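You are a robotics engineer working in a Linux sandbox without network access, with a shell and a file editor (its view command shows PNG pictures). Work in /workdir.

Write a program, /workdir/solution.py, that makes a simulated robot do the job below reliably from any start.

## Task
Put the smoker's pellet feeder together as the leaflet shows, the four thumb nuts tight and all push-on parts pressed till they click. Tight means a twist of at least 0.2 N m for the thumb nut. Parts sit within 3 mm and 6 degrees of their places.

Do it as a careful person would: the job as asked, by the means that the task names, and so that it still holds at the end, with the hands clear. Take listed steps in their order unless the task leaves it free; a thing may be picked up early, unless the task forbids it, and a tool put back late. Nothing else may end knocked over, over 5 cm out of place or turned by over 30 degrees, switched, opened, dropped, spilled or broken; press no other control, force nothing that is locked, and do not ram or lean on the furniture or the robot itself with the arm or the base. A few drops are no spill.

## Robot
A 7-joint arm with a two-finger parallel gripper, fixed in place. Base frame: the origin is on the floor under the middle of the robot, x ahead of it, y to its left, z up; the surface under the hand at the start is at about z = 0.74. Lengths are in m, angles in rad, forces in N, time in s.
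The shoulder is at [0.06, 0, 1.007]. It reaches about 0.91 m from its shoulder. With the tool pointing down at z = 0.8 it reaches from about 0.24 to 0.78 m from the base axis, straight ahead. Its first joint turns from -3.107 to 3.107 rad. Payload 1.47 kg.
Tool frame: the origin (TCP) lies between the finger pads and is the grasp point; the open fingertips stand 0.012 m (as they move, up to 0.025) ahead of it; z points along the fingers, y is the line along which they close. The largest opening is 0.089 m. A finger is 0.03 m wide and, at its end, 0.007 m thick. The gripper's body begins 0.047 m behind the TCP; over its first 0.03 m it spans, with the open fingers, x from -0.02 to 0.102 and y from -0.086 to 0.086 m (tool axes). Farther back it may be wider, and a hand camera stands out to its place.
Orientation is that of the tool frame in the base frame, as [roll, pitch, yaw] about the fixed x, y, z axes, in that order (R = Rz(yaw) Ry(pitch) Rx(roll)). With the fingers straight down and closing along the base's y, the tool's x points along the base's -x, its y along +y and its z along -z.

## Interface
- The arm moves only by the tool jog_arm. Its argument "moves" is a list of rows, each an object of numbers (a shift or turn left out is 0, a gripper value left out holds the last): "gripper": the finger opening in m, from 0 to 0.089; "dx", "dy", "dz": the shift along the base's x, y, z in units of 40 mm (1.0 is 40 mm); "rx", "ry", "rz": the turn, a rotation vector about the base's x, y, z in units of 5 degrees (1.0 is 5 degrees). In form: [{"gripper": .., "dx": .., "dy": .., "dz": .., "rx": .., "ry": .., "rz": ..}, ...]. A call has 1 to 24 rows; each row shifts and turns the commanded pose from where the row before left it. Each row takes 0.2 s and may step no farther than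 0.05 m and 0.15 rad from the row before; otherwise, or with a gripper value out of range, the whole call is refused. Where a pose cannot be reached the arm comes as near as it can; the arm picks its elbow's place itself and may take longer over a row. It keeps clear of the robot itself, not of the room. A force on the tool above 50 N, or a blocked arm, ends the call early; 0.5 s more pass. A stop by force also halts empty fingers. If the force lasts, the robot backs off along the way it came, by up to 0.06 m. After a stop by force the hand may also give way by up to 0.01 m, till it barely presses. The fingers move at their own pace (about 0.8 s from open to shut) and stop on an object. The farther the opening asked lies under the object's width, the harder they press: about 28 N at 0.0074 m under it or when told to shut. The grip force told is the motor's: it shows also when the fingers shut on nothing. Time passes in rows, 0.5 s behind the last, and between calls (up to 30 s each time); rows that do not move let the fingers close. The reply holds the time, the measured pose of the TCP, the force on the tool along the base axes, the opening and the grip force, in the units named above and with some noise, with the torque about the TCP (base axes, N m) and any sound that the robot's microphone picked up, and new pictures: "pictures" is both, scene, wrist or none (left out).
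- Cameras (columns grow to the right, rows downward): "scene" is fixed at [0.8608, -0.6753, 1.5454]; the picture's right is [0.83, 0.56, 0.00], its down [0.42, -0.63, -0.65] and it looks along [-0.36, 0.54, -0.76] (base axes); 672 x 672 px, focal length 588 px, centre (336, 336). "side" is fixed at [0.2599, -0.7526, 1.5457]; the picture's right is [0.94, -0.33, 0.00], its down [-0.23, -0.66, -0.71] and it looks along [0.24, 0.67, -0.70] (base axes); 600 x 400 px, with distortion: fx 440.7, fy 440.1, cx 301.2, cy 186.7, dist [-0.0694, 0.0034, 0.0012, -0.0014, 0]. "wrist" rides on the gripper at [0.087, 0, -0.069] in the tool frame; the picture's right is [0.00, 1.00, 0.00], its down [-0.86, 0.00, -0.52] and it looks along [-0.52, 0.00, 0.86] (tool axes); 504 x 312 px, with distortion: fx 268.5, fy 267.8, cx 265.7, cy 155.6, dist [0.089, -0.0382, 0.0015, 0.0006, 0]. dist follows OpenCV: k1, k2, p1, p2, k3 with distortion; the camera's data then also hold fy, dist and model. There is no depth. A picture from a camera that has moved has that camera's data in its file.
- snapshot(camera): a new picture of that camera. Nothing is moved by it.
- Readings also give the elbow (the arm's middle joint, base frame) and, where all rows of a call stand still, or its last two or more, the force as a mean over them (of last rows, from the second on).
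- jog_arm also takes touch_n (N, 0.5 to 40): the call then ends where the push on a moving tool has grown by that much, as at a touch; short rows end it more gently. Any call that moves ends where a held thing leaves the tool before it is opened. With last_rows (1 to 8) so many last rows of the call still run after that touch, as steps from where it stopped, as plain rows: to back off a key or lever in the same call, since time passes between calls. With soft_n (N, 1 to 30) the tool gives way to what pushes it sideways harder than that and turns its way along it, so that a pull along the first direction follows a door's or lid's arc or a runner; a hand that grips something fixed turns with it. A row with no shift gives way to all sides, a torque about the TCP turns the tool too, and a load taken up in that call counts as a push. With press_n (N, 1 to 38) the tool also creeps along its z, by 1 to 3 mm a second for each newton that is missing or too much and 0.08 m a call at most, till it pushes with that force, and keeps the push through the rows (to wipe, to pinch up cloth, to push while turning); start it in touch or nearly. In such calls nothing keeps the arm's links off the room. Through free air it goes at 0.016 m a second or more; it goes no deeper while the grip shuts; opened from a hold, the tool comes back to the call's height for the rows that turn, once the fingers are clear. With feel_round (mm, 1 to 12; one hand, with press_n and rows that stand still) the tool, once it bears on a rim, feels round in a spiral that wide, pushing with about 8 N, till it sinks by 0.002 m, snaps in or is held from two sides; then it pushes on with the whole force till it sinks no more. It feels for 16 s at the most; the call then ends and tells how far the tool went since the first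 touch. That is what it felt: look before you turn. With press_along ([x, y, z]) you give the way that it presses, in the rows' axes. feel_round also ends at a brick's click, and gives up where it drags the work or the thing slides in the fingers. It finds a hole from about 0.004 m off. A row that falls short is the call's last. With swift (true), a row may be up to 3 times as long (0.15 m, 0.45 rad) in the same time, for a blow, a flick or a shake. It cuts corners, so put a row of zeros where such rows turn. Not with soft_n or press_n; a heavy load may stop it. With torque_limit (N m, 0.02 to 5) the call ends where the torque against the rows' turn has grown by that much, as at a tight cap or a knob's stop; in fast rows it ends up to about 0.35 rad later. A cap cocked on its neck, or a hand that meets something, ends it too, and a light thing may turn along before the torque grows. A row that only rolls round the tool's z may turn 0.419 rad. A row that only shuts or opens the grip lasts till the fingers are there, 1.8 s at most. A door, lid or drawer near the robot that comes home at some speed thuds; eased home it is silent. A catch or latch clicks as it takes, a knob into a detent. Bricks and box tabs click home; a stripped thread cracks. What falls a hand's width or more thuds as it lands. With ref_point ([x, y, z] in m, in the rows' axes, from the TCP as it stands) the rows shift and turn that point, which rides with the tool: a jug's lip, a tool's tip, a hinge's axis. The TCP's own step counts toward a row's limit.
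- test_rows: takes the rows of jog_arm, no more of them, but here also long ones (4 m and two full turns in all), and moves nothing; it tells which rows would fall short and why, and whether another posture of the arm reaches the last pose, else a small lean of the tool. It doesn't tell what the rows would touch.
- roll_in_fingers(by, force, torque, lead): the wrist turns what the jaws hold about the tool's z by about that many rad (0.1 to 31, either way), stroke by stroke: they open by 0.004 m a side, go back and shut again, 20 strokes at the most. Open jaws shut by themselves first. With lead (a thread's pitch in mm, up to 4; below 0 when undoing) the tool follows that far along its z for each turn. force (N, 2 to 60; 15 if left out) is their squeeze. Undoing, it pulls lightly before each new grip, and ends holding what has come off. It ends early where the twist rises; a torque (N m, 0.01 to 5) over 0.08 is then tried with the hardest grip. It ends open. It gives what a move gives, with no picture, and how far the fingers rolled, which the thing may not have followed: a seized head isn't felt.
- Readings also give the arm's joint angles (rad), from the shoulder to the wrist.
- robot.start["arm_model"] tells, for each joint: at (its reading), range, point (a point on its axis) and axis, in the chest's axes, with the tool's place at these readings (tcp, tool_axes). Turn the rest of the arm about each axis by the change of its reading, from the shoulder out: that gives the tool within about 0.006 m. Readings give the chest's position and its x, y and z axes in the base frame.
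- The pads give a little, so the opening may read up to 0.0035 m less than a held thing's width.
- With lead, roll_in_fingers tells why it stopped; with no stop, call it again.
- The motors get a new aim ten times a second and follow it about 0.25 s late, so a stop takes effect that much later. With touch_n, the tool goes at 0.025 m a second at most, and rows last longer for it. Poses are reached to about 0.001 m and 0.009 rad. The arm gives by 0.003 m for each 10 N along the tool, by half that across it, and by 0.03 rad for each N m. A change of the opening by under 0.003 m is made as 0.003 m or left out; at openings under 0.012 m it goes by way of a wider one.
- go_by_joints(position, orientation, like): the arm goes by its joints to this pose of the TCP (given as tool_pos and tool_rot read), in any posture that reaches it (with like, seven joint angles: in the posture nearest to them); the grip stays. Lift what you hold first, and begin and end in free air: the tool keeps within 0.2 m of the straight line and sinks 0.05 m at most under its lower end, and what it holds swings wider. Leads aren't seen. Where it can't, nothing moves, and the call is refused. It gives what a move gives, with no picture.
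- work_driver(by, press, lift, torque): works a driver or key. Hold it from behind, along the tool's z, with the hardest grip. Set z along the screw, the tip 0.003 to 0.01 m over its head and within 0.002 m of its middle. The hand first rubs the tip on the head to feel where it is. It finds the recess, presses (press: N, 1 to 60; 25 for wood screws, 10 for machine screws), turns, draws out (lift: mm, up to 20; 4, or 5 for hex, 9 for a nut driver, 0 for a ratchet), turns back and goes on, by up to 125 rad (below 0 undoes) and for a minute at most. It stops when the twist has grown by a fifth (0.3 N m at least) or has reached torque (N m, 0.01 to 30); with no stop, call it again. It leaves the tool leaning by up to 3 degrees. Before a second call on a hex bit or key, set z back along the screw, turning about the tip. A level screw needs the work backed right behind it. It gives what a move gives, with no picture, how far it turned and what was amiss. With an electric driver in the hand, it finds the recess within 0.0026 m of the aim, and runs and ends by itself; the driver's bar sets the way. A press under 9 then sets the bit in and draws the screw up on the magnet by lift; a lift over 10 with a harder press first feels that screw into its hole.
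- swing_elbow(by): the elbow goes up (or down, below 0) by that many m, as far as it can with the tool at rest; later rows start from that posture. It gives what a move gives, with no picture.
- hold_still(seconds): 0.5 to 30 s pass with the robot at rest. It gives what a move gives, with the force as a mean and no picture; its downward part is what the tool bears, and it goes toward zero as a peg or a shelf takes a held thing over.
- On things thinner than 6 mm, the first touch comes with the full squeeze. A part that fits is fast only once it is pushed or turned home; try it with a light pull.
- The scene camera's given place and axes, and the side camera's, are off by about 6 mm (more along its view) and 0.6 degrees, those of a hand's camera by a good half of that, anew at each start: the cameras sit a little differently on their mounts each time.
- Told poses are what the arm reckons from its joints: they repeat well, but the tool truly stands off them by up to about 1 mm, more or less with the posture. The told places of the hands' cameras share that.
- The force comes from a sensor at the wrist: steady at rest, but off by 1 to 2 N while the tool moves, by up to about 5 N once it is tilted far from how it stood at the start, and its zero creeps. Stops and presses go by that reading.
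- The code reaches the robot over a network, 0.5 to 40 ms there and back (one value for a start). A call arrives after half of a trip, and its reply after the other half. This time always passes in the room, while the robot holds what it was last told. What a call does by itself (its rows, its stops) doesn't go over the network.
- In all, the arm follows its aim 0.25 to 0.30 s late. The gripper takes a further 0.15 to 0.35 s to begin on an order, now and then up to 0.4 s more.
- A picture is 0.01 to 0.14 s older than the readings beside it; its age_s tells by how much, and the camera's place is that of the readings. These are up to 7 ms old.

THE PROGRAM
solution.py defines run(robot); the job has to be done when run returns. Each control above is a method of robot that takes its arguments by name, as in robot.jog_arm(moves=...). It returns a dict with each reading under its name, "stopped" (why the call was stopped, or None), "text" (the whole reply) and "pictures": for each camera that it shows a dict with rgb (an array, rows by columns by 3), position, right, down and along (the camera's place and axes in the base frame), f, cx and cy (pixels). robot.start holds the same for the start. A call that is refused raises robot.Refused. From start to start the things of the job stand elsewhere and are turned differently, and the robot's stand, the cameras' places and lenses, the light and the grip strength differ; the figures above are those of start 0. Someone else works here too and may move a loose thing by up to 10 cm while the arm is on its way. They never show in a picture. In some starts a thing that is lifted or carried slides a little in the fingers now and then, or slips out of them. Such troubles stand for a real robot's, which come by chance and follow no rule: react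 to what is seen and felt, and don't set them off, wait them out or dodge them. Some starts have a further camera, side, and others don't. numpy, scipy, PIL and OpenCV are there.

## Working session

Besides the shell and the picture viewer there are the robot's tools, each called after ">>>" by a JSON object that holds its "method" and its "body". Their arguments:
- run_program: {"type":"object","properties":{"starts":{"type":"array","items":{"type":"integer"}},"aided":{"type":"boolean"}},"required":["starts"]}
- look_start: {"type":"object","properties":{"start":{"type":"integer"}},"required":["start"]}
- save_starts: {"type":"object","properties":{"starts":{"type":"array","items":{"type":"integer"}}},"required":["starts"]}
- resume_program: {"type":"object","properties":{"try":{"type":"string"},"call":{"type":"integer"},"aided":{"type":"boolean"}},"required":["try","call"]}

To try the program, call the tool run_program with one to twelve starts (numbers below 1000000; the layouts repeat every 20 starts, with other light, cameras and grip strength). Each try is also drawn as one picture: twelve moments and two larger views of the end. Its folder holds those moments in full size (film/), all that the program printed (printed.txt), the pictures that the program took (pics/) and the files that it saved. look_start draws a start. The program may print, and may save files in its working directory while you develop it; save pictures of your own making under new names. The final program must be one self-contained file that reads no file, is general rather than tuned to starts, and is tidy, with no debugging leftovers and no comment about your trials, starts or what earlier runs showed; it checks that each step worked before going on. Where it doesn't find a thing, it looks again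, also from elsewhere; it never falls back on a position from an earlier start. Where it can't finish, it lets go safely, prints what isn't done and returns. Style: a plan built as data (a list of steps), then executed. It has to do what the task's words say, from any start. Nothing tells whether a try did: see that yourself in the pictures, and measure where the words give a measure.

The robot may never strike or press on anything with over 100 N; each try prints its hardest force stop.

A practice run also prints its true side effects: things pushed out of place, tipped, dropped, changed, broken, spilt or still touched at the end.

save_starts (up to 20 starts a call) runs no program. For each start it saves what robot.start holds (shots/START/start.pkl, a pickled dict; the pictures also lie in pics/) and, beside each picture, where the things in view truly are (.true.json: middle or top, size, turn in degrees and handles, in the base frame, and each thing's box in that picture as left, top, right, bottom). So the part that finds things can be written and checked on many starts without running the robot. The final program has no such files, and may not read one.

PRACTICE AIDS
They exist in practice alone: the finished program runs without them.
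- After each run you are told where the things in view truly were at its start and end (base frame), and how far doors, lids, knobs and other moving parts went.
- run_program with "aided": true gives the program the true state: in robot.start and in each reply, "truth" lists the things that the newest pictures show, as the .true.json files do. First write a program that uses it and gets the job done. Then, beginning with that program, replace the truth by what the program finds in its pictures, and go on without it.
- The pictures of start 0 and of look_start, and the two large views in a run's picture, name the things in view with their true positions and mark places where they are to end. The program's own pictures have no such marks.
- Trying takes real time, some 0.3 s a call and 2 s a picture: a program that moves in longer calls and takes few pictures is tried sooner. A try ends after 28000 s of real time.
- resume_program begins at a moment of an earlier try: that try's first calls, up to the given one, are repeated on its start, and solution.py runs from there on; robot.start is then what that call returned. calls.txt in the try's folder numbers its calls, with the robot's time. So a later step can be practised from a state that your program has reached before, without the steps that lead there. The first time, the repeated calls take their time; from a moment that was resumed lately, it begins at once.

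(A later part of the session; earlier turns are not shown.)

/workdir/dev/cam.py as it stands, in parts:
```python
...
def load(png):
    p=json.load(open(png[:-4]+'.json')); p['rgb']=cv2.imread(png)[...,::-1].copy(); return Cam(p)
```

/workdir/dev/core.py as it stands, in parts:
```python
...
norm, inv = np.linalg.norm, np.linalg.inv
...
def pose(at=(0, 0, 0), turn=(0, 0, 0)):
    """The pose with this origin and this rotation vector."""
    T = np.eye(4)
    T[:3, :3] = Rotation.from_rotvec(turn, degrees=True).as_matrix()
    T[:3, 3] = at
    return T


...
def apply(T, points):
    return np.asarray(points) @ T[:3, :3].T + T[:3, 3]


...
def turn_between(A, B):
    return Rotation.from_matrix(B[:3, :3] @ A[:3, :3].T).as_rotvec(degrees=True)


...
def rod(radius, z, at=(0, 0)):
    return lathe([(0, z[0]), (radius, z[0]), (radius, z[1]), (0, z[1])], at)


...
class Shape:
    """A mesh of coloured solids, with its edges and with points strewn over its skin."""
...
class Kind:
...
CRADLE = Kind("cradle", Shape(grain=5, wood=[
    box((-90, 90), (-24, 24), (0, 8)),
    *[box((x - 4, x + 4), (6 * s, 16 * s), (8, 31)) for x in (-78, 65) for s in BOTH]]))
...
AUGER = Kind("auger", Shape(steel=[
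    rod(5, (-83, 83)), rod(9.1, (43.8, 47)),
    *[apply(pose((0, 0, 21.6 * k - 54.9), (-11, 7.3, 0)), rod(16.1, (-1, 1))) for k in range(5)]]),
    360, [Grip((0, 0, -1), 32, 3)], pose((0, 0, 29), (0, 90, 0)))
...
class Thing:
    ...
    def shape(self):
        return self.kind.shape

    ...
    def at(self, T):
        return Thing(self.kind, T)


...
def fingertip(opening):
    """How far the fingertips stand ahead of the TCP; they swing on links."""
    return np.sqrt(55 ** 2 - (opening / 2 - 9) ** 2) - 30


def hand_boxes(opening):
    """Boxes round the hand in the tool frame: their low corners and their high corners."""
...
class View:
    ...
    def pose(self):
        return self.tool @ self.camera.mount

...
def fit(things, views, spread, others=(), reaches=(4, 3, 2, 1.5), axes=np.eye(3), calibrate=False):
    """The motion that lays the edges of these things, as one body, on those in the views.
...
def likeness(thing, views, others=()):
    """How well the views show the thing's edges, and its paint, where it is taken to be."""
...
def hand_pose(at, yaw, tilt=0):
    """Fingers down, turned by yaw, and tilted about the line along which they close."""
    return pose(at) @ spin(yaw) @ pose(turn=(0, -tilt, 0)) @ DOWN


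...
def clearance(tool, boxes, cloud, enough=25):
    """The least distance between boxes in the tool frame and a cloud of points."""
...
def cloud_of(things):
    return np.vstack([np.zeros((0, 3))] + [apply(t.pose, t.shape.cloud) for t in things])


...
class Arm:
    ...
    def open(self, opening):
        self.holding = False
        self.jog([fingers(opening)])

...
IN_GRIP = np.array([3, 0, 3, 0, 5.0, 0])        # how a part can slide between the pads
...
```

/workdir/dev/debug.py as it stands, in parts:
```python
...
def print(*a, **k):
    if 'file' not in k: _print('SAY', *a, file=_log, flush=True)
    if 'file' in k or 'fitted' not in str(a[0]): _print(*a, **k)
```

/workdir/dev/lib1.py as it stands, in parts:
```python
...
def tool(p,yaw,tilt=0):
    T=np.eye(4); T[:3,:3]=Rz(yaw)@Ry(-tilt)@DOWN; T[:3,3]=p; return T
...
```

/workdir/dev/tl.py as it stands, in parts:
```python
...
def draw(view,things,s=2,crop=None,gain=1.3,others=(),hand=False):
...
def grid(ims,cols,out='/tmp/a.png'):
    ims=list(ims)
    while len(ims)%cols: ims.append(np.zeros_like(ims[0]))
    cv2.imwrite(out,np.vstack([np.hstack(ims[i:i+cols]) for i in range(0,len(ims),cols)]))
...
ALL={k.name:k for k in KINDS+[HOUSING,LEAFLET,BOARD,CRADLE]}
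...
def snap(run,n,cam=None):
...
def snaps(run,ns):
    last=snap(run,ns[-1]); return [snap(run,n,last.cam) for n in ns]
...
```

```bash
cd /workdir; W=120 dev/lg 016_start2 817 862; echo ...; W=130 dev/lg 016_start2 1107 1264 | grep -v -E '^ (open|shut|align|look)'
```

```text
 #518 841.6 [511.5 -127.1 867.8] y5.7 l0.1 F [0.1,0.2,-1.1] Mz 0.03 w25.5 
 look 74
 slide [0.02 -0. 0.01] [-0. -0.09 0. ]
 seat [513.28 -128.32 753.23] housing [570.16 0.18 740.73] -89.50
 #520 843.7 [512.6 -127.9 824.8] y6.2 l0.0 F [0.1,0.5,-0.9] Mz 0.03 w25.5 
 look 75
 slide [-0. -0. 0.03] [0. -0.05 -0. ]
 seat [513.72 -128.19 753.23] housing [570.17 0.5 740.73] -89.31
 align [0.17 0.04 52.65]
 #522 845.3 [512.5 -127.7 822.4] y6.2 l0.0 F [0.0,0.5,-0.9] Mz 0.03 w25.5 
 #523 846.5 [514.1 -127.7 823.2] y6.2 l0.0 F [0.1,0.6,-0.8] Mz 0.03 w25.5 
 #524 847.7 [513.3 -128.3 823.1] y6.2 l0.0 F [0.0,0.5,-1.0] Mz 0.03 w25.5 
 #525 848.8 [513.4 -128.3 823. ] y6.2 l0.1 F [0.2,0.6,-1.1] Mz 0.03 w25.5 
 gap 17.1 off [-0.4 -0.05]
 feel [-0.34 0.1 -21.22] 3
 #526 850.3 [514.2 -127.6 819. ] y6.3 l0.1 F [-0.2,0.5,-0.5] Mz 0.04 w25.5 S 5
 gap 13.1 off [0.31 0.53]
 gap 13.1 off [0.31 0.53]
 feel [-0.92 0.26 -20.72] 8
 #527 852.0 [512.6 -128.2 812.3] y6.3 l0.1 F [-0.9,0.6,-0.4] Mz 0.03 w25.5 S 6
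 gap 6.4 off [-1.41 0.09]
 gap 6.4 off [-1.41 0.09]
 open 33
 #528 853.2 [514.3 -128. 812.3] y6.3 l0.2 F [0.2,0.4,-0.1] Mz 0.03 w32.5 
 swing [6.28 30.28]
 align
 #529 854.8 [515.2 -128. 813.1] y30.3 l0.2 F [0.2,0.5,-0.6] Mz 0.03 w32.8 
 #530 856.0 [514.4 -128.6 811.9] y30.2 l0.2 F [0.2,0.4,-0.4] Mz 0.03 w32.5 
 #531 857.2 [513.5 -128. 813. ] y30.2 l0.2 F [0.2,0.5,-0.5] Mz 0.03 w32.8 
 #532 858.5 [513.2 -127.5 813. ] y30.3 l0.1 F [-1.0,2.1,-0.2] Mz 0.02 w25.5 
 #533 867.5 [513.5 -127.5 813.1] y30.4 l0.0 F [-1.3,2.5,0.5] Mz 0.06 w25.5 
 #534 876.3 [513.7 -127.4 812.9] y30.4 l0.1 F [-1.8,2.5,0.0] Mz 0.05 w26.0 
 #535 885.3 [513. -127.8 811.8] y30.1 l0.1 F [-0.8,1.4,-0.2] Mz 0.05 w26.0 
 #536 893.4 [513.7 -127.4 812.9] y30.4 l0.1 F [-0.9,2.7,0.0] Mz 0.06 w26.0 
 #537 902.2 [513.4 -127.5 812.8] y30.4 l0.2 F [-2.0,1.7,0.7] Mz 0.06 w25.5 
 #538 911.0 [514. -127.2 813.1] y30.3 l0.1 F [-1.3,2.2,0.5] Mz 0.05 w25.5 
 #539 920.2 [513.2 -127.6 812.9] y30.1 l0.1 F [-2.2,1.7,0.4] Mz 0.05 w26.0 
 #540 928.5 [513.6 -127.5 812.8] y30.3 l0.1 F [-1.4,2.4,0.4] Mz 0.07 w26.0 
 #541 937.3 [513.8 -127.2 812.4] y30.5 l0.1 F [-1.3,2.3,0.5] Mz 0.06 w25.5 
 #542 946.1 [513.6 -127.4 812.8] y30.4 l0.1 F [-1.0,1.9,0.3] Mz 0.06 w25.5 
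 #543 954.6 [513.6 -127.4 813.1] y30.3 l0.1 F [-0.9,2.5,0.2] Mz 0.07 w26.0 
 #544 963.0 [513.7 -127.3 813.3] y30.5 l0.1 F [-1.4,2.0,0.6] Mz 0.06 w26.0 
 #545 971.4 [513.1 -127.7 812. ] y30.4 l0.1 F [-1.7,2.1,0.7] Mz 0.05 w25.5 
 #546 980.0 [513.6 -127.5 812.4] y30.2 l0.0 F [-0.7,2.1,0.2] Mz 0.06 w25.5 
 #547 988.8 [513.6 -127.5 812.8] y30.6 l0.2 F [-1.4,2.3,0.8] Mz 0.06 w26.0 
 #548 996.9 [513.2 -127.8 813.2] y30.3 l0.0 F [-0.3,1.1,0.1] Mz 0.05 w26.0 
...
STEP coupling clip cpu 127
 #750 1441.5 [628.4 -127.7 915.7] y153.5 l0.0 F [0.1,0.2,-0.9] Mz 0.05 w35.6 
 #751 1442.2 [628.3 -127.6 915.2] y153.5 l0.0 F [0.3,0.5,-0.7] Mz 0.05 w35.6 
 #752 1445.4 [402.4 -139.9 915.2] y74.2 l0.3 F [0.5,0.5,-0.4] Mz 0.05 w35.6 
 #754 1447.2 [404. -139.7 819.6] y74.8 l0.4 F [0.2,0.6,-0.4] Mz 0.06 w35.6 
 approach coupling clip [403.7 -140.1 740.7] y74.6 t0.0 s0.71 cost 12.4
 #756 1449.0 [403.9 -139.3 803.5] y74.8 l0.3 F [0.2,0.6,-0.6] Mz 0.05 w35.6 
 feel [0. 0. -35.] 6
 #757 1451.3 [404. -139.8 768.5] y74.8 l0.2 F [0.5,0.6,-0.6] Mz 0.06 w35.6 
 #758 1452.3 [403.6 -140. 768.4] y74.8 l0.2 F [0.4,0.6,-0.7] Mz 0.05 w35.6 
 #759 1453.7 [403.6 -140. 768.4] y74.8 l0.2 F [0.3,0.6,-0.6] Mz 0.05 w22.1 
 #761 1455.3 [403.8 -139.3 798.3] y74.8 l0.2 F [0.3,0.5,-0.8] Mz 0.05 w22.1 
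 took coupling clip [403.6 -139.7 740.3] y75.0 t0.0 s0.70 hold [-0.17 0.03 28.13]
 #762 1458.2 [570.2 -80.4 904. ] y90.0 l0.3 F [0.2,0.6,-0.8] Mz 0.05 w22.1 
 slide [-0.83 0. 0.65] [-0. -0.91 0. ]
 seat [571.45 -80.75 804.43] housing [570.61 -0.12 740.73] -89.92
 #764 1460.2 [571.4 -80.8 852. ] y89.9 l0.3 F [0.2,0.5,-0.8] Mz 0.05 w22.1 
 slide [-0.67 0. 1.11] [-0. -4.15 0. ]
 seat [571.54 -80.88 804.43] housing [570.87 -0.31 740.73] -90.06
 #766 1461.9 [571.9 -80.2 851.2] y89.9 l4.0 F [0.4,0.4,-0.7] Mz 0.05 w22.1 
 gap 17.5 off [0.22 0.2 ]
 feel [-0.35 0.06 -21.61] 3
 #767 1465.3 [571.6 -80.2 834.5] y89.9 l4.0 F [0.2,0.3,0.0] Mz 0.05 w22.1 S 14
 gap 0.8 off [-0.08 0.2 ]
 feel [-2.59 0.41 -20.4 ] 22
 #768 1467.8 [571.4 -79.9 832.4] y89.8 l3.4 F [-0.6,0.7,-1.3] Mz 0.03 w22.1 S 10
 #769 1469.0 [571.5 -79.8 832.5] y89.8 l3.7 F [0.1,0.4,-0.6] Mz 0.05 w31.2 
 #770 1470.5 [571.1 -77.2 877.6] y89.8 l3.8 F [0.1,0.4,-0.6] Mz 0.05 w31.2 
 confirmed coupling clip [571.3 -81.2 804.4] y89.6 t0.0 s0.75 [-0.23 -0.33]
SAY coupling clip: fitted
STEP cooling fan cpu 129
 #772 1471.7 [571.5 -76.8 916.2] y89.8 l3.7 F [0.2,0.8,-0.8] Mz 0.04 w31.2 
 #773 1473.0 [571.4 -77.3 916.3] y89.8 l3.7 F [0.3,0.5,-0.8] Mz 0.05 w28.1 
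 #774 1477.0 [507.1 -217.9 915.2] y194.6 l0.8 F [0.3,0.7,-0.8] Mz 0.05 w28.1 
 #776 1478.7 [507.5 -218.3 825.5] y195.2 l0.6 F [0.3,0.6,-0.5] Mz 0.05 w28.1 
 approach cooling fan [507.7 -218.2 740.7] y45.3 t0.0 s0.78 cost 7.5
 #778 1480.4 [507.3 -218.5 810.6] y195.2 l0.6 F [0.1,0.7,-0.5] Mz 0.05 w28.1 
 feel [-0. -0. -35.] 6
 #779 1482.8 [507.3 -218.3 775.2] y195.2 l0.6 F [0.4,0.5,-0.5] Mz 0.05 w28.1 
 #780 1483.7 [507.5 -218.2 775.5] y195.2 l0.6 F [0.3,0.6,-0.5] Mz 0.05 w28.1 
 #781 1485.1 [507.5 -218.2 775.5] y195.2 l0.6 F [0.4,0.4,-0.5] Mz 0.06 w14.0 
 #783 1486.7 [507.6 -217.3 805.3] y195.2 l0.6 F [0.3,0.7,-0.7] Mz 0.05 w14.0 
 took cooling fan [507.2 -218.3 740.2] y45.8 t0.0 s0.54 hold [-0.55 -0.16 35.25]
 #784 1489.3 [570.7 -128.3 940.4] y179.1 l1.3 F [0.2,0.6,-0.6] Mz 0.05 w14.0 
 slide [-0.45 0. -0.23] [-0. -6.71 0. ]
 seat [570.85 -128.19 861.23] housing [570.22 -0.13 740.73] -89.92
 #786 1491.2 [568.3 -127.6 915.7] y178.9 l7.8 F [0.2,0.4,-0.8] Mz 0.04 w14.0 
 slide [-0.83 0. 1.17] [0. 5.3 -0. ]
 seat [571.1 -128.05 861.23] housing [570.94 0.06 740.73] -90.05
 #788 1492.9 [571.7 -127.6 915.2] y179.0 l2.6 F [0.4,0.4,-0.7] Mz 0.05 w14.0 
 gap 17.7 off [0.24 0.38]
 feel [-0.35 0.09 -21.84] 3
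 #789 1494.7 [571.6 -127.8 909.8] y179.0 l2.6 F [0.4,0.2,-0.7] Mz 0.05 w14.0 S 6
 gap 12.3 off [0.14 0.18]
 gap 12.3 off [0.14 0.18]
 feel [-0.92 0.23 -19.94] 8
 #790 1496.2 [572. -128. 909.3] y179.0 l2.6 F [0.3,0.6,-0.9] Mz 0.05 w14.0 S 5
 gap 11.8 off [0.54 -0.02]
 feel_round
 #791 1499.8 [570.3 -128.2 898.3] y178.9 l3.0 F [-0.1,0.5,0.3] Mz 0.05 w14.0 S 4: it sank and bears again,or is held from t {'the 
 feel [-0. -0. -8.] 3
 #792 1500.8 [570.3 -128.2 898.4] y178.9 l3.0 F [-0.1,0.5,0.2] Mz 0.05 w14.0 S 2
 gap 0.9 off [-0.91 -0.22]
 feel [-2.54 0.64 -19.9 ] 22
 #793 1503.4 [570.3 -128.3 898. ] y178.9 l3.1 F [-0.1,0.7,0.4] Mz 0.05 w14.0 S 10
 #794 1504.6 [570.3 -128.3 897.9] y178.9 l3.1 F [0.1,0.6,-0.5] Mz 0.05 w22.9 
 #795 1506.4 [567.9 -128. 942.6] y178.9 l3.1 F [0.1,0.4,-0.5] Mz 0.05 w22.9 
 #796 1507.7 [567.9 -128. 942.6] y178.9 l3.1 F [0.2,0.4,-0.6] Mz 0.05 w0.0 
 #797 1509.3 [571.3 -127.6 911.7] y178.9 l0.1 F [0.4,0.4,-0.6] Mz 0.04 w0.0 
 feel [-0. -0. -12.] 3
 #798 1510.8 [571. -127.6 907.5] y178.8 l0.1 F [0.1,0.4,-0.1] Mz 0.05 w0.0 S 5
 feel [-3.23 0.81 -24.1 ] 28
 #799 1514.1 [571.1 -128.1 906.3] y178.8 l0.3 F [0.2,0.3,0.4] Mz 0.05 w0.0 S 14
 #800 1515.7 [571.2 -128.2 945.5] y178.8 l0.2 F [0.2,0.4,-0.9] Mz 0.05 w0.0 
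 confirmed cooling fan [570.3 -128.1 861.2] y28.7 t0.0 s0.72 [-0.79 -0.09]
SAY cooling fan: fitted
STEP fan cowl cpu 131
 #802 1517.0 [571.1 -128.2 945.5] y178.8 l0.2 F [0.3,0.5,-0.9] Mz 0.05 w0.0 
 #803 1518.5 [571.1 -128.2 945.5] y178.8 l0.2 F [0.3,0.5,-1.0] Mz 0.05 w69.7 
 #804 1521.1 [774.3 -295.2 844.2] y165.1 l44.2 F [-0.1,0.6,-0.9] Mz -0.01 w69.7 
 #806 1522.8 [808.8 -305.4 808.7] y165.2 l44.4 F [0.3,0.8,-1.1] Mz -0.04 w69.7 
 approach fan cowl [842.5 -314.5 740.7] y28.5 t0.0 s0.80 cost 36.0
 #808 1524.6 [819. -307.9 797.8] y165.2 l44.4 F [-0.1,0.5,-0.9] Mz 0.0 w69.7 
 feel [23.91 -6.37 -24.75] 6
 #809 1527.0 [843.7 -314.4 773.9] y165.1 l44.3 F [0.0,0.5,-1.4] Mz -0.01 w69.7 
 #810 1527.9 [843.7 -314.4 773.8] y165.1 l44.4 F [0.1,0.6,-1.1] Mz -0.01 w69.7 
 #811 1529.9 [843.6 -314.5 773.8] y165.1 l44.4 F [0.0,0.8,-1.1] Mz -0.03 w54.1 
 #813 1531.7 [843.1 -314.3 803.3] y165.1 l44.4 F [0.1,0.7,-1.4] Mz -0.03 w54.1 
 took fan cowl [842.8 -314.1 740.8] y28.8 t0.0 s0.70 hold [-23.74 -0.21 22.99]
 #814 1536.1 [572.5 -128.3 966.1] y166.3 l44.3 F [0.1,0.9,-1.2] Mz -0.05 w54.1 
 slide [0.14 -0. -0.04] [-0. -0.01 0. ]
 seat [570.42 -128.02 857.73] housing [570.05 -0.06 740.73] -89.86
 #816 1538.5 [572.2 -128.1 914.3] y166.1 l43.8 F [0.0,0.8,-1.1] Mz -0.02 w54.1 
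 slide [0.13 0. -0.08] [-0. -0.01 0. ]
 seat [570.42 -127.97 857.73] housing [570.1 0.03 740.73] -89.86
 #818 1540.2 [572.3 -128.2 912.4] y166.0 l43.8 F [0.1,0.9,-1.1] Mz -0.04 w54.1 
 #819 1541.4 [572.4 -128.2 912.5] y166.0 l43.8 F [0.2,1.0,-1.0] Mz -0.05 w54.1 
 #820 1542.5 [571.6 -128.7 913.4] y166.1 l43.8 F [0.3,0.6,-0.9] Mz -0.02 w54.1 
 gap 22.6 off [-0. -0.36]
 feel [-0.35 0.09 -26.75] 3
 #821 1546.5 [571.6 -128.8 892.3] y166.3 l43.9 F [-0.2,0.8,0.5] Mz -0.03 w54.1 S 17
 gap 1.5 off [0.07 -0.43]
 feel [-2.54 0.64 -18.9 ] 22
 #822 1549.5 [571.6 -128.5 890.9] y166.2 l44.6 F [-0.7,2.0,-1.4] Mz -0.05 w54.1 S 12
 #823 1550.6 [571.6 -128.7 891.9] y166.0 l44.2 F [0.1,0.8,-1.0] Mz -0.04 w65.3 
 #824 1552.4 [540.4 -120.5 923.4] y166.1 l44.1 F [0.1,0.6,-1.0] Mz -0.02 w65.3 
 confirmed fan cowl [570.6 -127.9 857.7] y29.9 t0.0 s0.72 [0.19 0.12]
SAY fan cowl: fitted
```

```bash
cd /workdir; grep -E 'swing' runs/016_start2/log.txt; sed -n '526,534p' runs/016_start2/calls.txt | cut -c1-300;  W=120 dev/lg 016_start2 863 880;  W=120 dev/lg 016_start2 975 1025 | grep -v align; cat > /tmp/v.py <<'E'
from tl import *
s=snap('016_start2',75)
cloud=cloud_of(s.things); at=np.array([513.7,-128.2,753.2+33+fingertip(26)-5])
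print([(y,round(clearance(hand_pose(at,y),hand_boxes(33),cloud),1)) for y in range(-40,42,4)])
import pickle
st=pickle.load(open('/workdir/shots/0/start.pkl','rb')); print({k:v for k,v in st['arm_model'].items()})
E
dev/r /tmp/v.py
```

```text
 swing [109.92 277.92]
 swing [106.6 274.6]
 swing [ 6.28 30.28]
 swing [153.42 207.42]
526 847.7 s jog_arm
527 848.8 s jog_arm
528 850.3 s jog_arm
529 852.0 s jog_arm
530 853.2 s jog_arm
531 854.8 s jog_arm
532 856.0 s jog_arm
533 857.2 s jog_arm
534 858.5 s jog_arm
 #549 1005.3 [513.3 -127.7 813.1] y30.5 l0.3 F [-0.8,1.7,0.2] Mz 0.06 w25.5 
 #550 1014.1 [513.3 -127.8 813.1] y30.4 l0.1 F [-1.2,2.2,0.5] Mz 0.06 w25.5 
 #551 1022.9 [513.3 -127.7 812.9] y30.4 l0.2 F [-0.9,1.8,0.3] Mz 0.06 w25.5 
 #552 1031.2 [513.1 -127.8 813. ] y30.4 l0.2 F [-1.0,1.9,0.2] Mz 0.07 w26.0 
 #553 1039.6 [513.2 -127.6 813.1] y30.3 l0.4 F [-1.0,2.2,0.2] Mz 0.06 w26.0 
 #554 1048.6 [513.3 -127.7 813.2] y30.1 l0.3 F [-1.4,2.1,0.2] Mz 0.04 w25.5 
 #555 1057.4 [513.2 -127.9 812.9] y30.1 l0.3 F [-1.3,2.3,0.4] Mz 0.06 w25.5 
 #556 1065.5 [513.6 -127.5 812.9] y30.3 l0.3 F [-1.1,1.7,-0.1] Mz 0.07 w26.0 
 #557 1073.9 [513.4 -127.7 812.5] y30.3 l0.2 F [-1.1,2.5,-0.2] Mz 0.06 w26.0 
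 #558 1082.9 [513.7 -127.6 812.8] y30.3 l0.1 F [-0.2,2.2,0.2] Mz 0.05 w25.5 
 #559 1091.9 [513.2 -127.9 812.8] y30.4 l0.1 F [-1.4,2.0,0.1] Mz 0.07 w25.5 
 #560 1100.4 [513.1 -127.8 812.6] y30.2 l0.2 F [-1.1,1.8,0.0] Mz 0.07 w26.0 
 #561 1109.0 [513.3 -127.8 813. ] y30.4 l0.1 F [-1.2,2.1,0.3] Mz 0.07 w26.0 
 #562 1115.5 [513.7 -127.7 812.7] y11.9 l0.2 F [-0.1,1.5,-0.2] Mz -0.11 w26.0 S 17: the torque grew by the amount asked;
 open 33
 #563 1116.7 [513.7 -127.7 812.7] y12.0 l0.2 F [0.0,0.1,-0.4] Mz 0.04 w32.8 
 align
 #564 1118.3 [513.9 -128.5 805.8] y30.4 l0.2 F [0.3,0.2,-0.6] Mz 0.05 w32.8 
 feel [-0.35 0.08 -20.98] 3
 #634 1202.6 [630.1 -128. 812.3] y177.4 l3.2 F [-1.7,-0.3,-0.2] Mz 0.06 w26.0 S 9
 gap 5.5 off [-1.15 -0.17]
 gap 5.5 off [-1.15 -0.17]
 open 33
 #635 1203.8 [630.9 -128.2 812.5] y177.4 l3.0 F [0.5,0.1,-0.5] Mz 0.06 w32.8 
 swing [153.42 207.42]
 #636 1205.6 [628.5 -127.8 811.9] y207.5 l0.3 F [0.2,0.1,-0.6] Mz 0.05 w32.8 
 #637 1206.8 [629.2 -128.2 812. ] y207.5 l0.3 F [0.2,0.3,-0.4] Mz 0.07 w25.5 
 #638 1213.6 [629. -128.2 812. ] y207.8 l0.2 F [0.6,-0.3,-0.4] Mz 0.07 w26.0 
 #639 1220.3 [629. -128.2 811.6] y207.6 l0.4 F [0.1,0.1,-0.2] Mz 0.05 w26.0 
 #640 1227.3 [628.9 -128.2 811.6] y207.5 l0.2 F [0.2,-0.1,-0.4] Mz 0.07 w25.5 
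 #641 1234.1 [629.2 -128.1 812. ] y207.6 l0.3 F [1.0,-0.4,-0.5] Mz 0.07 w25.5 
 #642 1240.9 [629. -128.3 811.3] y207.6 l0.3 F [0.7,-0.2,-0.6] Mz 0.04 w25.5 
 #643 1247.5 [628.8 -128.4 811.5] y207.4 l0.4 F [-0.2,0.4,-0.2] Mz 0.07 w26.0 
 #644 1254.0 [628.8 -128.1 812.3] y207.7 l0.4 F [-0.2,0.7,0.5] Mz 0.07 w26.0 
 #645 1260.8 [629. -128. 812.1] y207.4 l0.4 F [0.2,0.1,-0.3] Mz 0.07 w26.0 
 #646 1267.8 [629. -127.9 812.2] y207.8 l0.4 F [0.8,-0.4,0.1] Mz 0.07 w25.5 
 #647 1274.8 [629.4 -128. 811.2] y207.8 l0.4 F [0.4,0.4,-0.7] Mz 0.06 w25.5 
 #648 1281.3 [629. -128. 812.2] y207.5 l0.3 F [0.7,-0.4,-0.2] Mz 0.03 w25.5 
 #649 1288.1 [629. -128.1 811.9] y207.8 l0.2 F [-0.4,0.9,-0.4] Mz 0.06 w26.0 
 #650 1294.7 [629.3 -127.8 811.7] y207.6 l0.3 F [0.5,-0.3,-0.3] Mz 0.07 w26.0 
 #651 1301.7 [629.4 -127.9 812.1] y207.7 l0.5 F [0.9,0.0,-0.5] Mz 0.06 w26.0 
 #652 1308.7 [628.9 -128.2 811.7] y207.5 l0.5 F [0.2,0.9,-0.5] Mz 0.06 w25.5 
 #653 1315.5 [628.8 -128.2 811.9] y207.6 l0.2 F [0.7,-0.4,-0.4] Mz 0.05 w25.5 
 #654 1322.0 [628.7 -128.2 812.2] y207.9 l0.4 F [0.4,0.4,-0.3] Mz 0.07 w25.5 
 #655 1328.8 [629. -128.2 812.1] y207.7 l0.5 F [1.2,-0.8,-0.4] Mz 0.06 w26.0 
 #656 1335.4 [629.4 -127.9 811.3] y207.4 l0.5 F [1.0,0.1,-0.5] Mz 0.06 w26.0 
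 #657 1342.4 [629. -128.2 811.7] y207.6 l0.2 F [0.1,0.8,-0.5] Mz 0.11 w25.5 
 #658 1343.3 [629.5 -128.2 811.7] y193.8 l0.4 F [-0.8,1.1,0.5] Mz -0.09 w25.5 S 3: the torque grew by the amount asked; 
 open 33
 #659 1344.5 [629.5 -128.2 811.7] y193.9 l0.4 F [0.2,0.6,-0.6] Mz 0.05 w32.8 
 #660 1345.9 [628.2 -127.5 806.2] y207.6 l0.1 F [0.5,0.3,-0.5] Mz 0.05 w32.8 
 #661 1347.3 [628.4 -128.2 806.2] y207.5 l0.2 F [2.6,-0.8,-0.5] Mz 0.04 w26.0 
 #662 1348.2 [628.3 -128.2 806.2] y205.1 l0.2 F [2.9,-1.1,-0.3] Mz 0.27 w26.0 
 #663 1349.2 [628.3 -128.2 806.2] y202.5 l0.3 F [2.7,-0.9,-0.6] Mz 0.26 w26.0 
 #664 1350.2 [628.1 -128.1 806.2] y199.2 l0.4 F [2.9,-1.0,-0.5] Mz 0.29 w26.0 
 #665 1351.3 [627.7 -128.7 806.1] y196.3 l0.1 F [2.4,-1.5,-0.6] Mz 0.32 w26.0 
 #666 1352.3 [627.4 -128.7 806.1] y193.3 l0.1 F [-1.0,-1.7,0.0] Mz 0.28 w26.0 
 #667 1353.2 [628.1 -128.4 806.1] y190.2 l0.1 F [1.0,-1.1,-0.3] Mz 0.25 w25.5 
 #668 1354.2 [627.6 -128.4 806.1] y187.4 l0.1 F [0.2,-0.6,-0.2] Mz 0.3 w25.5 
 #669 1355.2 [627.8 -128.4 806.1] y184.3 l0.1 F [0.8,0.0,-0.4] Mz 0.34 w25.5 
 #670 1356.2 [627.8 -128.3 806.1] y181.4 l0.1 F [0.6,0.0,-0.7] Mz 0.41 w25.5 
 #671 1357.1 [627.9 -128.3 806.1] y178.6 l0.1 F [0.8,0.2,-0.6] Mz 0.39 w25.5 
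 #672 1358.1 [628. -128.3 806.1] y175.5 l0.2 F [0.6,0.6,-0.6] Mz 0.42 w26.0 
 #673 1359.1 [627.4 -128.2 806.1] y172.2 l0.2 F [0.9,0.0,-0.3] Mz 0.34 w26.0 
 #674 1360.1 [627.5 -127.9 806.2] y169.4 l0.2 F [0.4,-0.1,-0.3] Mz 0.29 w26.0 
 #675 1361.0 [627.5 -127.8 806.2] y166.3 l0.2 F [0.2,0.6,-0.6] Mz 0.33 w26.0 
 #676 1362.0 [627.6 -127.7 806.2] y163.0 l0.2 F [0.5,0.0,-0.6] Mz 0.21 w25.5 
[(-40, np.float64(0.0)), (-36, np.float64(0.0)), (-32, np.float64(0.7)), (-28, np.float64(2.7)), (-24, np.float64(4.5)), (-20, np.float64(6.0)), (-16, np.float64(7.2)), (-12, np.float64(8.3)), (-8, np.float64(9.1)), (-4, np.float64(9.5)), (0, np.float64(9.6)), (4, np.float64(9.3)), (8, np.float64(9.0)), (12, np.float64(8.3)), (16, np.float64(7.3)), (20, np.float64(6.1)), (24, np.float64(4.7)), (28, np.float64(3.1)), (32, np.float64(1.0)), (36, np.float64(0.0)), (40, np.float64(0.0))]
{'at': [-1.02084, -0.14783, 0.58992, 1.9909, 0.085, 1.27426, 2.68117], 'range': [[-3.05433, 3.05433], [-2.02458, 2.05949], [-3.05433, 3.05433], [-0.05236, 3.15905], [-3.05433, 3.05433], [-1.65806, 3.10669], [-3.05433, 3.05433]], 'point': [[0.06, 0.0, 0.0], [0.06, 0.0, 0.0], [0.0374, 0.0368, 0.2898], [0.0849, 0.0153, 0.2962], [0.4014, -0.1345, 0.2702], [0.4014, -0.1345, 0.2702], [0.4695, -0.1684, 0.1732]], 'axis': [[0.0, 0.0, 1.0], [0.8525, 0.5227, 0.0], [-0.077, 0.1256, 0.9891], [0.4209, 0.9034, -0.082], [0.8566, -0.4255, -0.2917], [0.4447, 0.8957, -0.0008], [0.0001, -0.001, -1.0]], 'slides': [False, False, False, False, False, False, False], 'tcp': [0.4695, -0.1686, 0.0234], 'tool_axes': [[-1.0, 0.0004, -0.0001], [0.0004, 1.0, -0.001], [0.0001, -0.001, -1.0]]}
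```

```bash
cd /workdir/dev; cat > /tmp/v.py <<'E'
from tl import *
import os
# collect in-hand views, with the hold as it was right after the grip
data=[]
for run in sorted(glob.glob('../runs/01[56]_*')):
    run=os.path.basename(run); prev=None; ref=None
    for n in range(16,200):
        if not os.path.exists(f'../runs/{run}/v{n:03d}.pkl'): break
        d=pickle.load(open(f'../runs/{run}/v{n:03d}.pkl','rb'))
        if d['holding'] and not prev: ref=n; hold=None
        elif d['holding']:
            if hold is None: hold=d['grasp']['hold']
            data.append((run,ref,n,d['part'][0],hold))
        prev=d['holding']
pickle.dump(data,open('inhand.pkl','wb')); print(len(data))
for run,ref,n,name,hold in data:
    v=snap(run,n).view; r=snap(run,ref).view; k=ALL[name]
    t=Thing(k,v.tool@hold)
    m=fit([t],[v],IN_GRIP,reaches=(6,4,3,2,1.5),axes=v.tool[:3,:3]); t2=t.at(m@t.pose)
    c=inv(v.tool)@m@v.tool; mid=apply(hold,k.shape.middle)
    print(run[2:],n,'%-14s'%name,'ref %.2f now %.2f fit %.2f'%(likeness(Thing(k,r.tool@hold),[r])[0],likeness(t,[v])[0],likeness(t2,[v])[0]),(apply(c,mid)-mid)[[0,2]].round(1),turn_between(np.eye(4),c)[1].round(1))
E
./r /tmp/v.py | sort -k3,4 -s
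```

```text
98
6_start2 38 auger          ref 0.63 now 0.64 fit 0.66 [ 0.5 -0.4] 0.1
6_start2 39 auger          ref 0.63 now 0.59 fit 0.61 [ 0.5 -0.4] 0.2
6_start3 41 auger          ref 0.64 now 0.58 fit 0.60 [ 0.6 -0.3] 0.5
6_start3 42 auger          ref 0.64 now 0.61 fit 0.63 [ 0.5 -0.3] 0.4
6_start3 43 auger          ref 0.64 now 0.60 fit 0.63 [ 0.7 -0.7] 0.8
6_start3 44 auger          ref 0.64 now 0.46 fit 0.64 [-1.9  1.2] -4.0
6_start3 45 auger          ref 0.64 now 0.34 fit 0.50 [-1.6  0.6] -4.0
5_start0 51 bearing cap    ref 0.78 now 0.64 fit 0.62 [-0.9  1. ] 0.5
5_start0 52 bearing cap    ref 0.78 now 0.59 fit 0.64 [-0.8  1. ] -1.1
5_start1 54 bearing cap    ref 0.80 now 0.68 fit 0.70 [-1.1  1.1] 0.1
5_start1 55 bearing cap    ref 0.80 now 0.69 fit 0.70 [-0.8  0.8] 0.1
5_start2 49 bearing cap    ref 0.68 now 0.68 fit 0.69 [-0.7  0.8] 0.2
5_start2 50 bearing cap    ref 0.68 now 0.64 fit 0.64 [-0.4  0.5] 0.3
5_start3 55 bearing cap    ref 0.63 now 0.56 fit 0.59 [ 5.4 -4.6] 3.4
5_start3 56 bearing cap    ref 0.63 now 0.66 fit 0.71 [-0.2  0. ] 0.6
6_start2 44 bearing cap    ref 0.84 now 0.57 fit 0.59 [-1.1  1. ] -1.3
6_start2 45 bearing cap    ref 0.84 now 0.57 fit 0.56 [-0.9  0.7] 0.5
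5_start0 32 burn grate     ref 0.71 now 0.67 fit 0.68 [0.  0.1] 0.7
5_start0 33 burn grate     ref 0.71 now 0.58 fit 0.59 [-0.   0.1] 0.7
5_start1 48 burn grate     ref 0.72 now 0.68 fit 0.68 [-0.4  0.8] 0.7
5_start1 49 burn grate     ref 0.72 now 0.61 fit 0.60 [-0.4  0.7] 0.6
5_start2 33 burn grate     ref 0.74 now 0.69 fit 0.68 [-0.   0.1] 0.3
5_start2 34 burn grate     ref 0.74 now 0.62 fit 0.64 [-0.1  0.1] 0.3
5_start3 36 burn grate     ref 0.70 now 0.68 fit 0.68 [-0.2  0.4] 0.6
5_start3 37 burn grate     ref 0.70 now 0.66 fit 0.67 [-0.2  0.5] 0.8
6_start2 32 burn grate     ref 0.72 now 0.68 fit 0.68 [-0.1  0.2] 0.5
6_start2 33 burn grate     ref 0.72 now 0.62 fit 0.62 [-0.   0.1] 0.4
6_start3 33 burn grate     ref 0.71 now 0.70 fit 0.69 [-0.3  0.6] 0.5
6_start3 34 burn grate     ref 0.71 now 0.67 fit 0.66 [-0.3  0.6] 0.7
6_start2 92 cooling fan    ref 0.59 now 0.63 fit 0.62 [ 0.3 -0.3] -0.5
6_start2 93 cooling fan    ref 0.59 now 0.40 fit 0.53 [-0.3  0.7] 5.4
6_start2 86 coupling clip  ref 0.68 now 0.64 fit 0.71 [-2.1  1.8] -2.1
6_start2 87 coupling clip  ref 0.68 now 0.29 fit 0.34 [-2.   2.2] -5.3
6_start2 98 fan cowl       ref 0.76 now 0.71 fit 0.72 [ 0.5 -0.5] -0.5
6_start2 99 fan cowl       ref 0.76 now 0.67 fit 0.68 [ 0.5 -0.5] -0.5
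6_start2 104 feed throat    ref 0.70 now 0.70 fit 0.69 [-0.1 -0. ] -0.5
6_start2 105 feed throat    ref 0.70 now 0.74 fit 0.73 [ 0.  -0.1] -0.3
6_start2 110 finger guard   ref 0.80 now 0.74 fit 0.73 [-0.1  0.1] -0.7
6_start2 111 finger guard   ref 0.80 now 0.78 fit 0.76 [-0.  0.] -0.3
5_start0 23 fire pot       ref 0.60 now 0.75 fit 0.76 [-0.1  0. ] -0.3
5_start0 24 fire pot       ref 0.60 now 0.75 fit 0.74 [-0.1 -0.1] -0.3
5_start1 19 fire pot       ref 0.65 now 0.75 fit 0.75 [-0.4  0.2] -0.2
5_start1 20 fire pot       ref 0.65 now 0.76 fit 0.77 [-0.5  0.3] -0.4
5_start2 19 fire pot       ref 0.67 now 0.74 fit 0.75 [-0.3  0.2] -0.3
5_start2 20 fire pot       ref 0.67 now 0.74 fit 0.74 [-0.4  0.2] -0.4
5_start3 19 fire pot       ref 0.63 now 0.67 fit 0.79 [-0.2  0.9] -0.3
5_start3 20 fire pot       ref 0.63 now 0.67 fit 0.78 [-0.2  0.8] -0.2
6_start0 19 fire pot       ref 0.61 now 0.76 fit 0.77 [-0.6  0.4] -0.4
6_start0 20 fire pot       ref 0.61 now 0.78 fit 0.79 [-0.7  0.4] -0.5
6_start1 19 fire pot       ref 0.64 now 0.75 fit 0.76 [-0.3  0.2] -0.3
6_start1 20 fire pot       ref 0.64 now 0.73 fit 0.74 [-0.4  0.2] -0.4
6_start2 19 fire pot       ref 0.67 now 0.75 fit 0.76 [-0.5  0.3] -0.4
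6_start2 20 fire pot       ref 0.67 now 0.73 fit 0.74 [-0.5  0.3] -0.4
6_start3 19 fire pot       ref 0.67 now 0.74 fit 0.74 [-0.2  0.1] -0.2
6_start3 20 fire pot       ref 0.67 now 0.74 fit 0.74 [-0.1  0. ] -0.2
6_start2 68 gear motor     ref 0.72 now 0.72 fit 0.71 [ 0.3 -0.2] 0.1
6_start2 69 gear motor     ref 0.72 now 0.72 fit 0.72 [ 0.3 -0.2] 0.1
6_start0 25 igniter        ref 0.40 now 0.49 fit 0.53 [-0.3  0.1] -1.8
6_start0 26 igniter        ref 0.40 now 0.53 fit 0.54 [ 0.2 -0.4] -1.6
6_start0 27 igniter        ref 0.40 now 0.38 fit 0.51 [-1.7  1.8] 2.9
6_start0 28 igniter        ref 0.40 now 0.26 fit 0.51 [-4.3  2.7] -5.5
6_start0 29 igniter        ref 0.40 now 0.25 fit 0.48 [ 0.3 -0.7] -10.7
6_start1 25 igniter        ref 0.39 now 0.55 fit 0.58 [-0.4  0.3] -1.5
6_start1 26 igniter        ref 0.39 now 0.52 fit 0.63 [-0.6  1.4] 6.8
6_start1 27 igniter        ref 0.39 now 0.54 fit 0.55 [-0.1  0.1] 0.1
6_start1 28 igniter        ref 0.39 now 0.50 fit 0.52 [-0.4  0.3] 1.3
6_start1 29 igniter        ref 0.39 now 0.39 fit 0.41 [-2.   2.4] 4.0
6_start2 25 igniter        ref 0.43 now 0.46 fit 0.63 [-1.3  2.2] 7.3
6_start2 26 igniter        ref 0.43 now 0.49 fit 0.56 [-1.4  2.1] 6.9
6_start2 27 igniter        ref 0.43 now 0.50 fit 0.57 [-0.2 -0.5] -0.3
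6_start3 25 igniter        ref 0.42 now 0.52 fit 0.59 [-0.5  0.3] -1.4
6_start3 26 igniter        ref 0.42 now 0.61 fit 0.63 [-0.1 -0.2] -1.6
5_start0 63 thumb nut      ref 0.68 now 0.77 fit 0.76 [-0.1 -0. ] -0.7
5_start0 64 thumb nut      ref 0.68 now 0.76 fit 0.75 [-0.1 -0.1] -0.8
5_start1 66 thumb nut      ref 0.74 now 0.79 fit 0.80 [-0.2  0.1] -0.6
5_start1 67 thumb nut      ref 0.74 now 0.77 fit 0.78 [-0.2  0. ] -0.8
5_start2 61 thumb nut      ref 0.68 now 0.73 fit 0.72 [ 0.3 -0.6] -0.9
5_start2 62 thumb nut      ref 0.68 now 0.71 fit 0.72 [-0.  -0.2] -1.0
5_start3 67 thumb nut      ref 0.68 now 0.80 fit 0.82 [-0.1 -0. ] -0.5
5_start3 68 thumb nut      ref 0.68 now 0.79 fit 0.81 [ 0.  -0.1] -0.6
6_start2 56 thumb nut      ref 0.72 now 0.75 fit 0.74 [ 0.5 -0.7] -0.6
6_start2 57 thumb nut      ref 0.72 now 0.74 fit 0.74 [ 0.4 -0.6] -0.7
6_start2 62 thumb nut      ref 0.72 now 0.73 fit 0.67 [-1.3  0.6] 2.4
6_start2 63 thumb nut      ref 0.72 now 0.72 fit 0.65 [-1.2  0.5] 2.6
6_start2 74 thumb nut      ref 0.70 now 0.73 fit 0.71 [ 0.6 -0.9] -0.8
6_start2 75 thumb nut      ref 0.70 now 0.70 fit 0.71 [ 0.6 -0.9] -0.7
6_start2 80 thumb nut      ref 0.70 now 0.70 fit 0.69 [ 0.5 -0.6] -0.3
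6_start2 81 thumb nut      ref 0.70 now 0.70 fit 0.70 [-1.6  1. ] 2.6
5_start0 57 trough cover   ref 0.68 now 0.74 fit 0.75 [-0.   0.1] 0.1
5_start0 58 trough cover   ref 0.68 now 0.72 fit 0.72 [-0.2  0.2] 0.1
5_start1 60 trough cover   ref 0.68 now 0.24 fit 0.70 [-0.6  5.7] -0.0
5_start1 61 trough cover   ref 0.68 now 0.23 fit 0.69 [-0.6  5.6] -0.0
5_start2 55 trough cover   ref 0.73 now 0.74 fit 0.73 [ 0.  -0.1] 0.1
5_start2 56 trough cover   ref 0.73 now 0.71 fit 0.72 [ 0.1 -0.1] 0.1
5_start3 61 trough cover   ref 0.65 now 0.73 fit 0.71 [ 0.1 -0.2] -0.0
5_start3 62 trough cover   ref 0.65 now 0.69 fit 0.68 [-0.  -0.2] -0.1
6_start2 50 trough cover   ref 0.70 now 0.69 fit 0.69 [ 0.2 -0.3] -0.3
6_start2 51 trough cover   ref 0.70 now 0.69 fit 0.71 [ 0.2 -0.4] -0.4
```

```bash
cd /workdir/dev; grep -E 'STEP auger|STEP bear|look|approach auger|took auger' ../runs/016_start2/log.txt | awk '/STEP auger/,/STEP bear/' | tr '\n' ';'; cat > /tmp/v.py <<'E'
from tl import *
from scipy.optimize import minimize
sets=[]
for run,ns in (('016_start3',(36,37,38,39,40)),('016_start2',(35,36,37))):
    S=snaps(run,ns); t=[t for t in S[-1].loose if t.kind is AUGER][0]
    sets.append(([s.view for s in S],t.pose,[f for f in S[-1].fixtures if f.kind is CRADLE]))
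def kind(p):
    e0,e1,c0,c1,f0,pitch,tx,ty,r,th,cr=p
    return Kind('a',Shape(steel=[rod(5,(e0,e1)),rod(cr,(c0,c1)),*[apply(pose((0,0,pitch*k+f0),(tx,ty,0)),rod(r,(-th,th))) for k in range(5)]]))
p=np.array([-83,83,43.8,47,-54.9,21.6,-11,7.3,16.1,1,9.1]); 
def total(p):
    k=kind(p); return sum(likeness(Thing(k,T),V)[0] for V,T,o in sets)
steps=np.array([1,1,.7,.7,.4,.15,1.5,1.5,.3,.2,.4])
for it in range(4):
    k=kind(p)
    sets=[(V,fit([Thing(k,T)],V,[3,3,1,0,0,3],reaches=(3,2,1.5))@T,o) for V,T,o in sets]
    best=total(p)
    for i in range(len(p)):
        for d in (1,-1,2,-2,4,-4) if i<2 else (1,-1):
            while True:
                q=p.copy(); q[i]+=d*steps[i]*(1 if it<2 else .5); v=total(q)
                if v>best: best,p=v,q
                else: break
    print(p,best,[T[:3,3] for V,T,o in sets])
k=kind(p); ims=[]
for V,T,o in sets:
    for v in V[-3:]: ims.append(draw(v,[Thing(k,T)],s=2.6,crop=(226,0,306,312),gain=1.3))
grid(ims,6)
E
./r /tmp/v.py
```

```text
STEP auger cpu 98;  look 35;  look 36; approach auger [738.    0.  769.7] y-87.7 t90.0 s0.62 cost 14.5;  look 37; took auger [738.2  -0.3 770.2] y-87.7 t90.0 s0.61 hold [ 0.92 -0.12 21.35];  look 38;  look 39;  look 40;STEP bearing cap cpu 103;[-82.   83.   44.5  48.4 -54.9  21.6 -12.5   7.3  16.1   1.2   9.1] 1.326897548049605 [array([684.26, -17.6 , 768.58]), array([738.14,  -0.29, 770.29])]
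[-82.   85.   44.5  48.4 -54.9  21.6 -12.5   7.3  16.1   1.    9.1] 1.3287687716687602 [array([684.32, -17.7 , 768.54]), array([738.04,  -0.26, 770.18])]
[-81.    84.5   44.85  48.05 -54.9   21.6  -12.5    7.3   16.1    1.1    9.1 ] 1.3350789707913417 [array([684.32, -17.7 , 768.53]), array([738.03,  -0.22, 770.19])]
[-81.5   85.    44.85  48.05 -54.9   21.6  -12.5    7.3   16.1    1.1    9.1 ] 1.3440532797583264 [array([684.34, -17.64, 768.57]), array([738.03,  -0.32, 770.25])]
```

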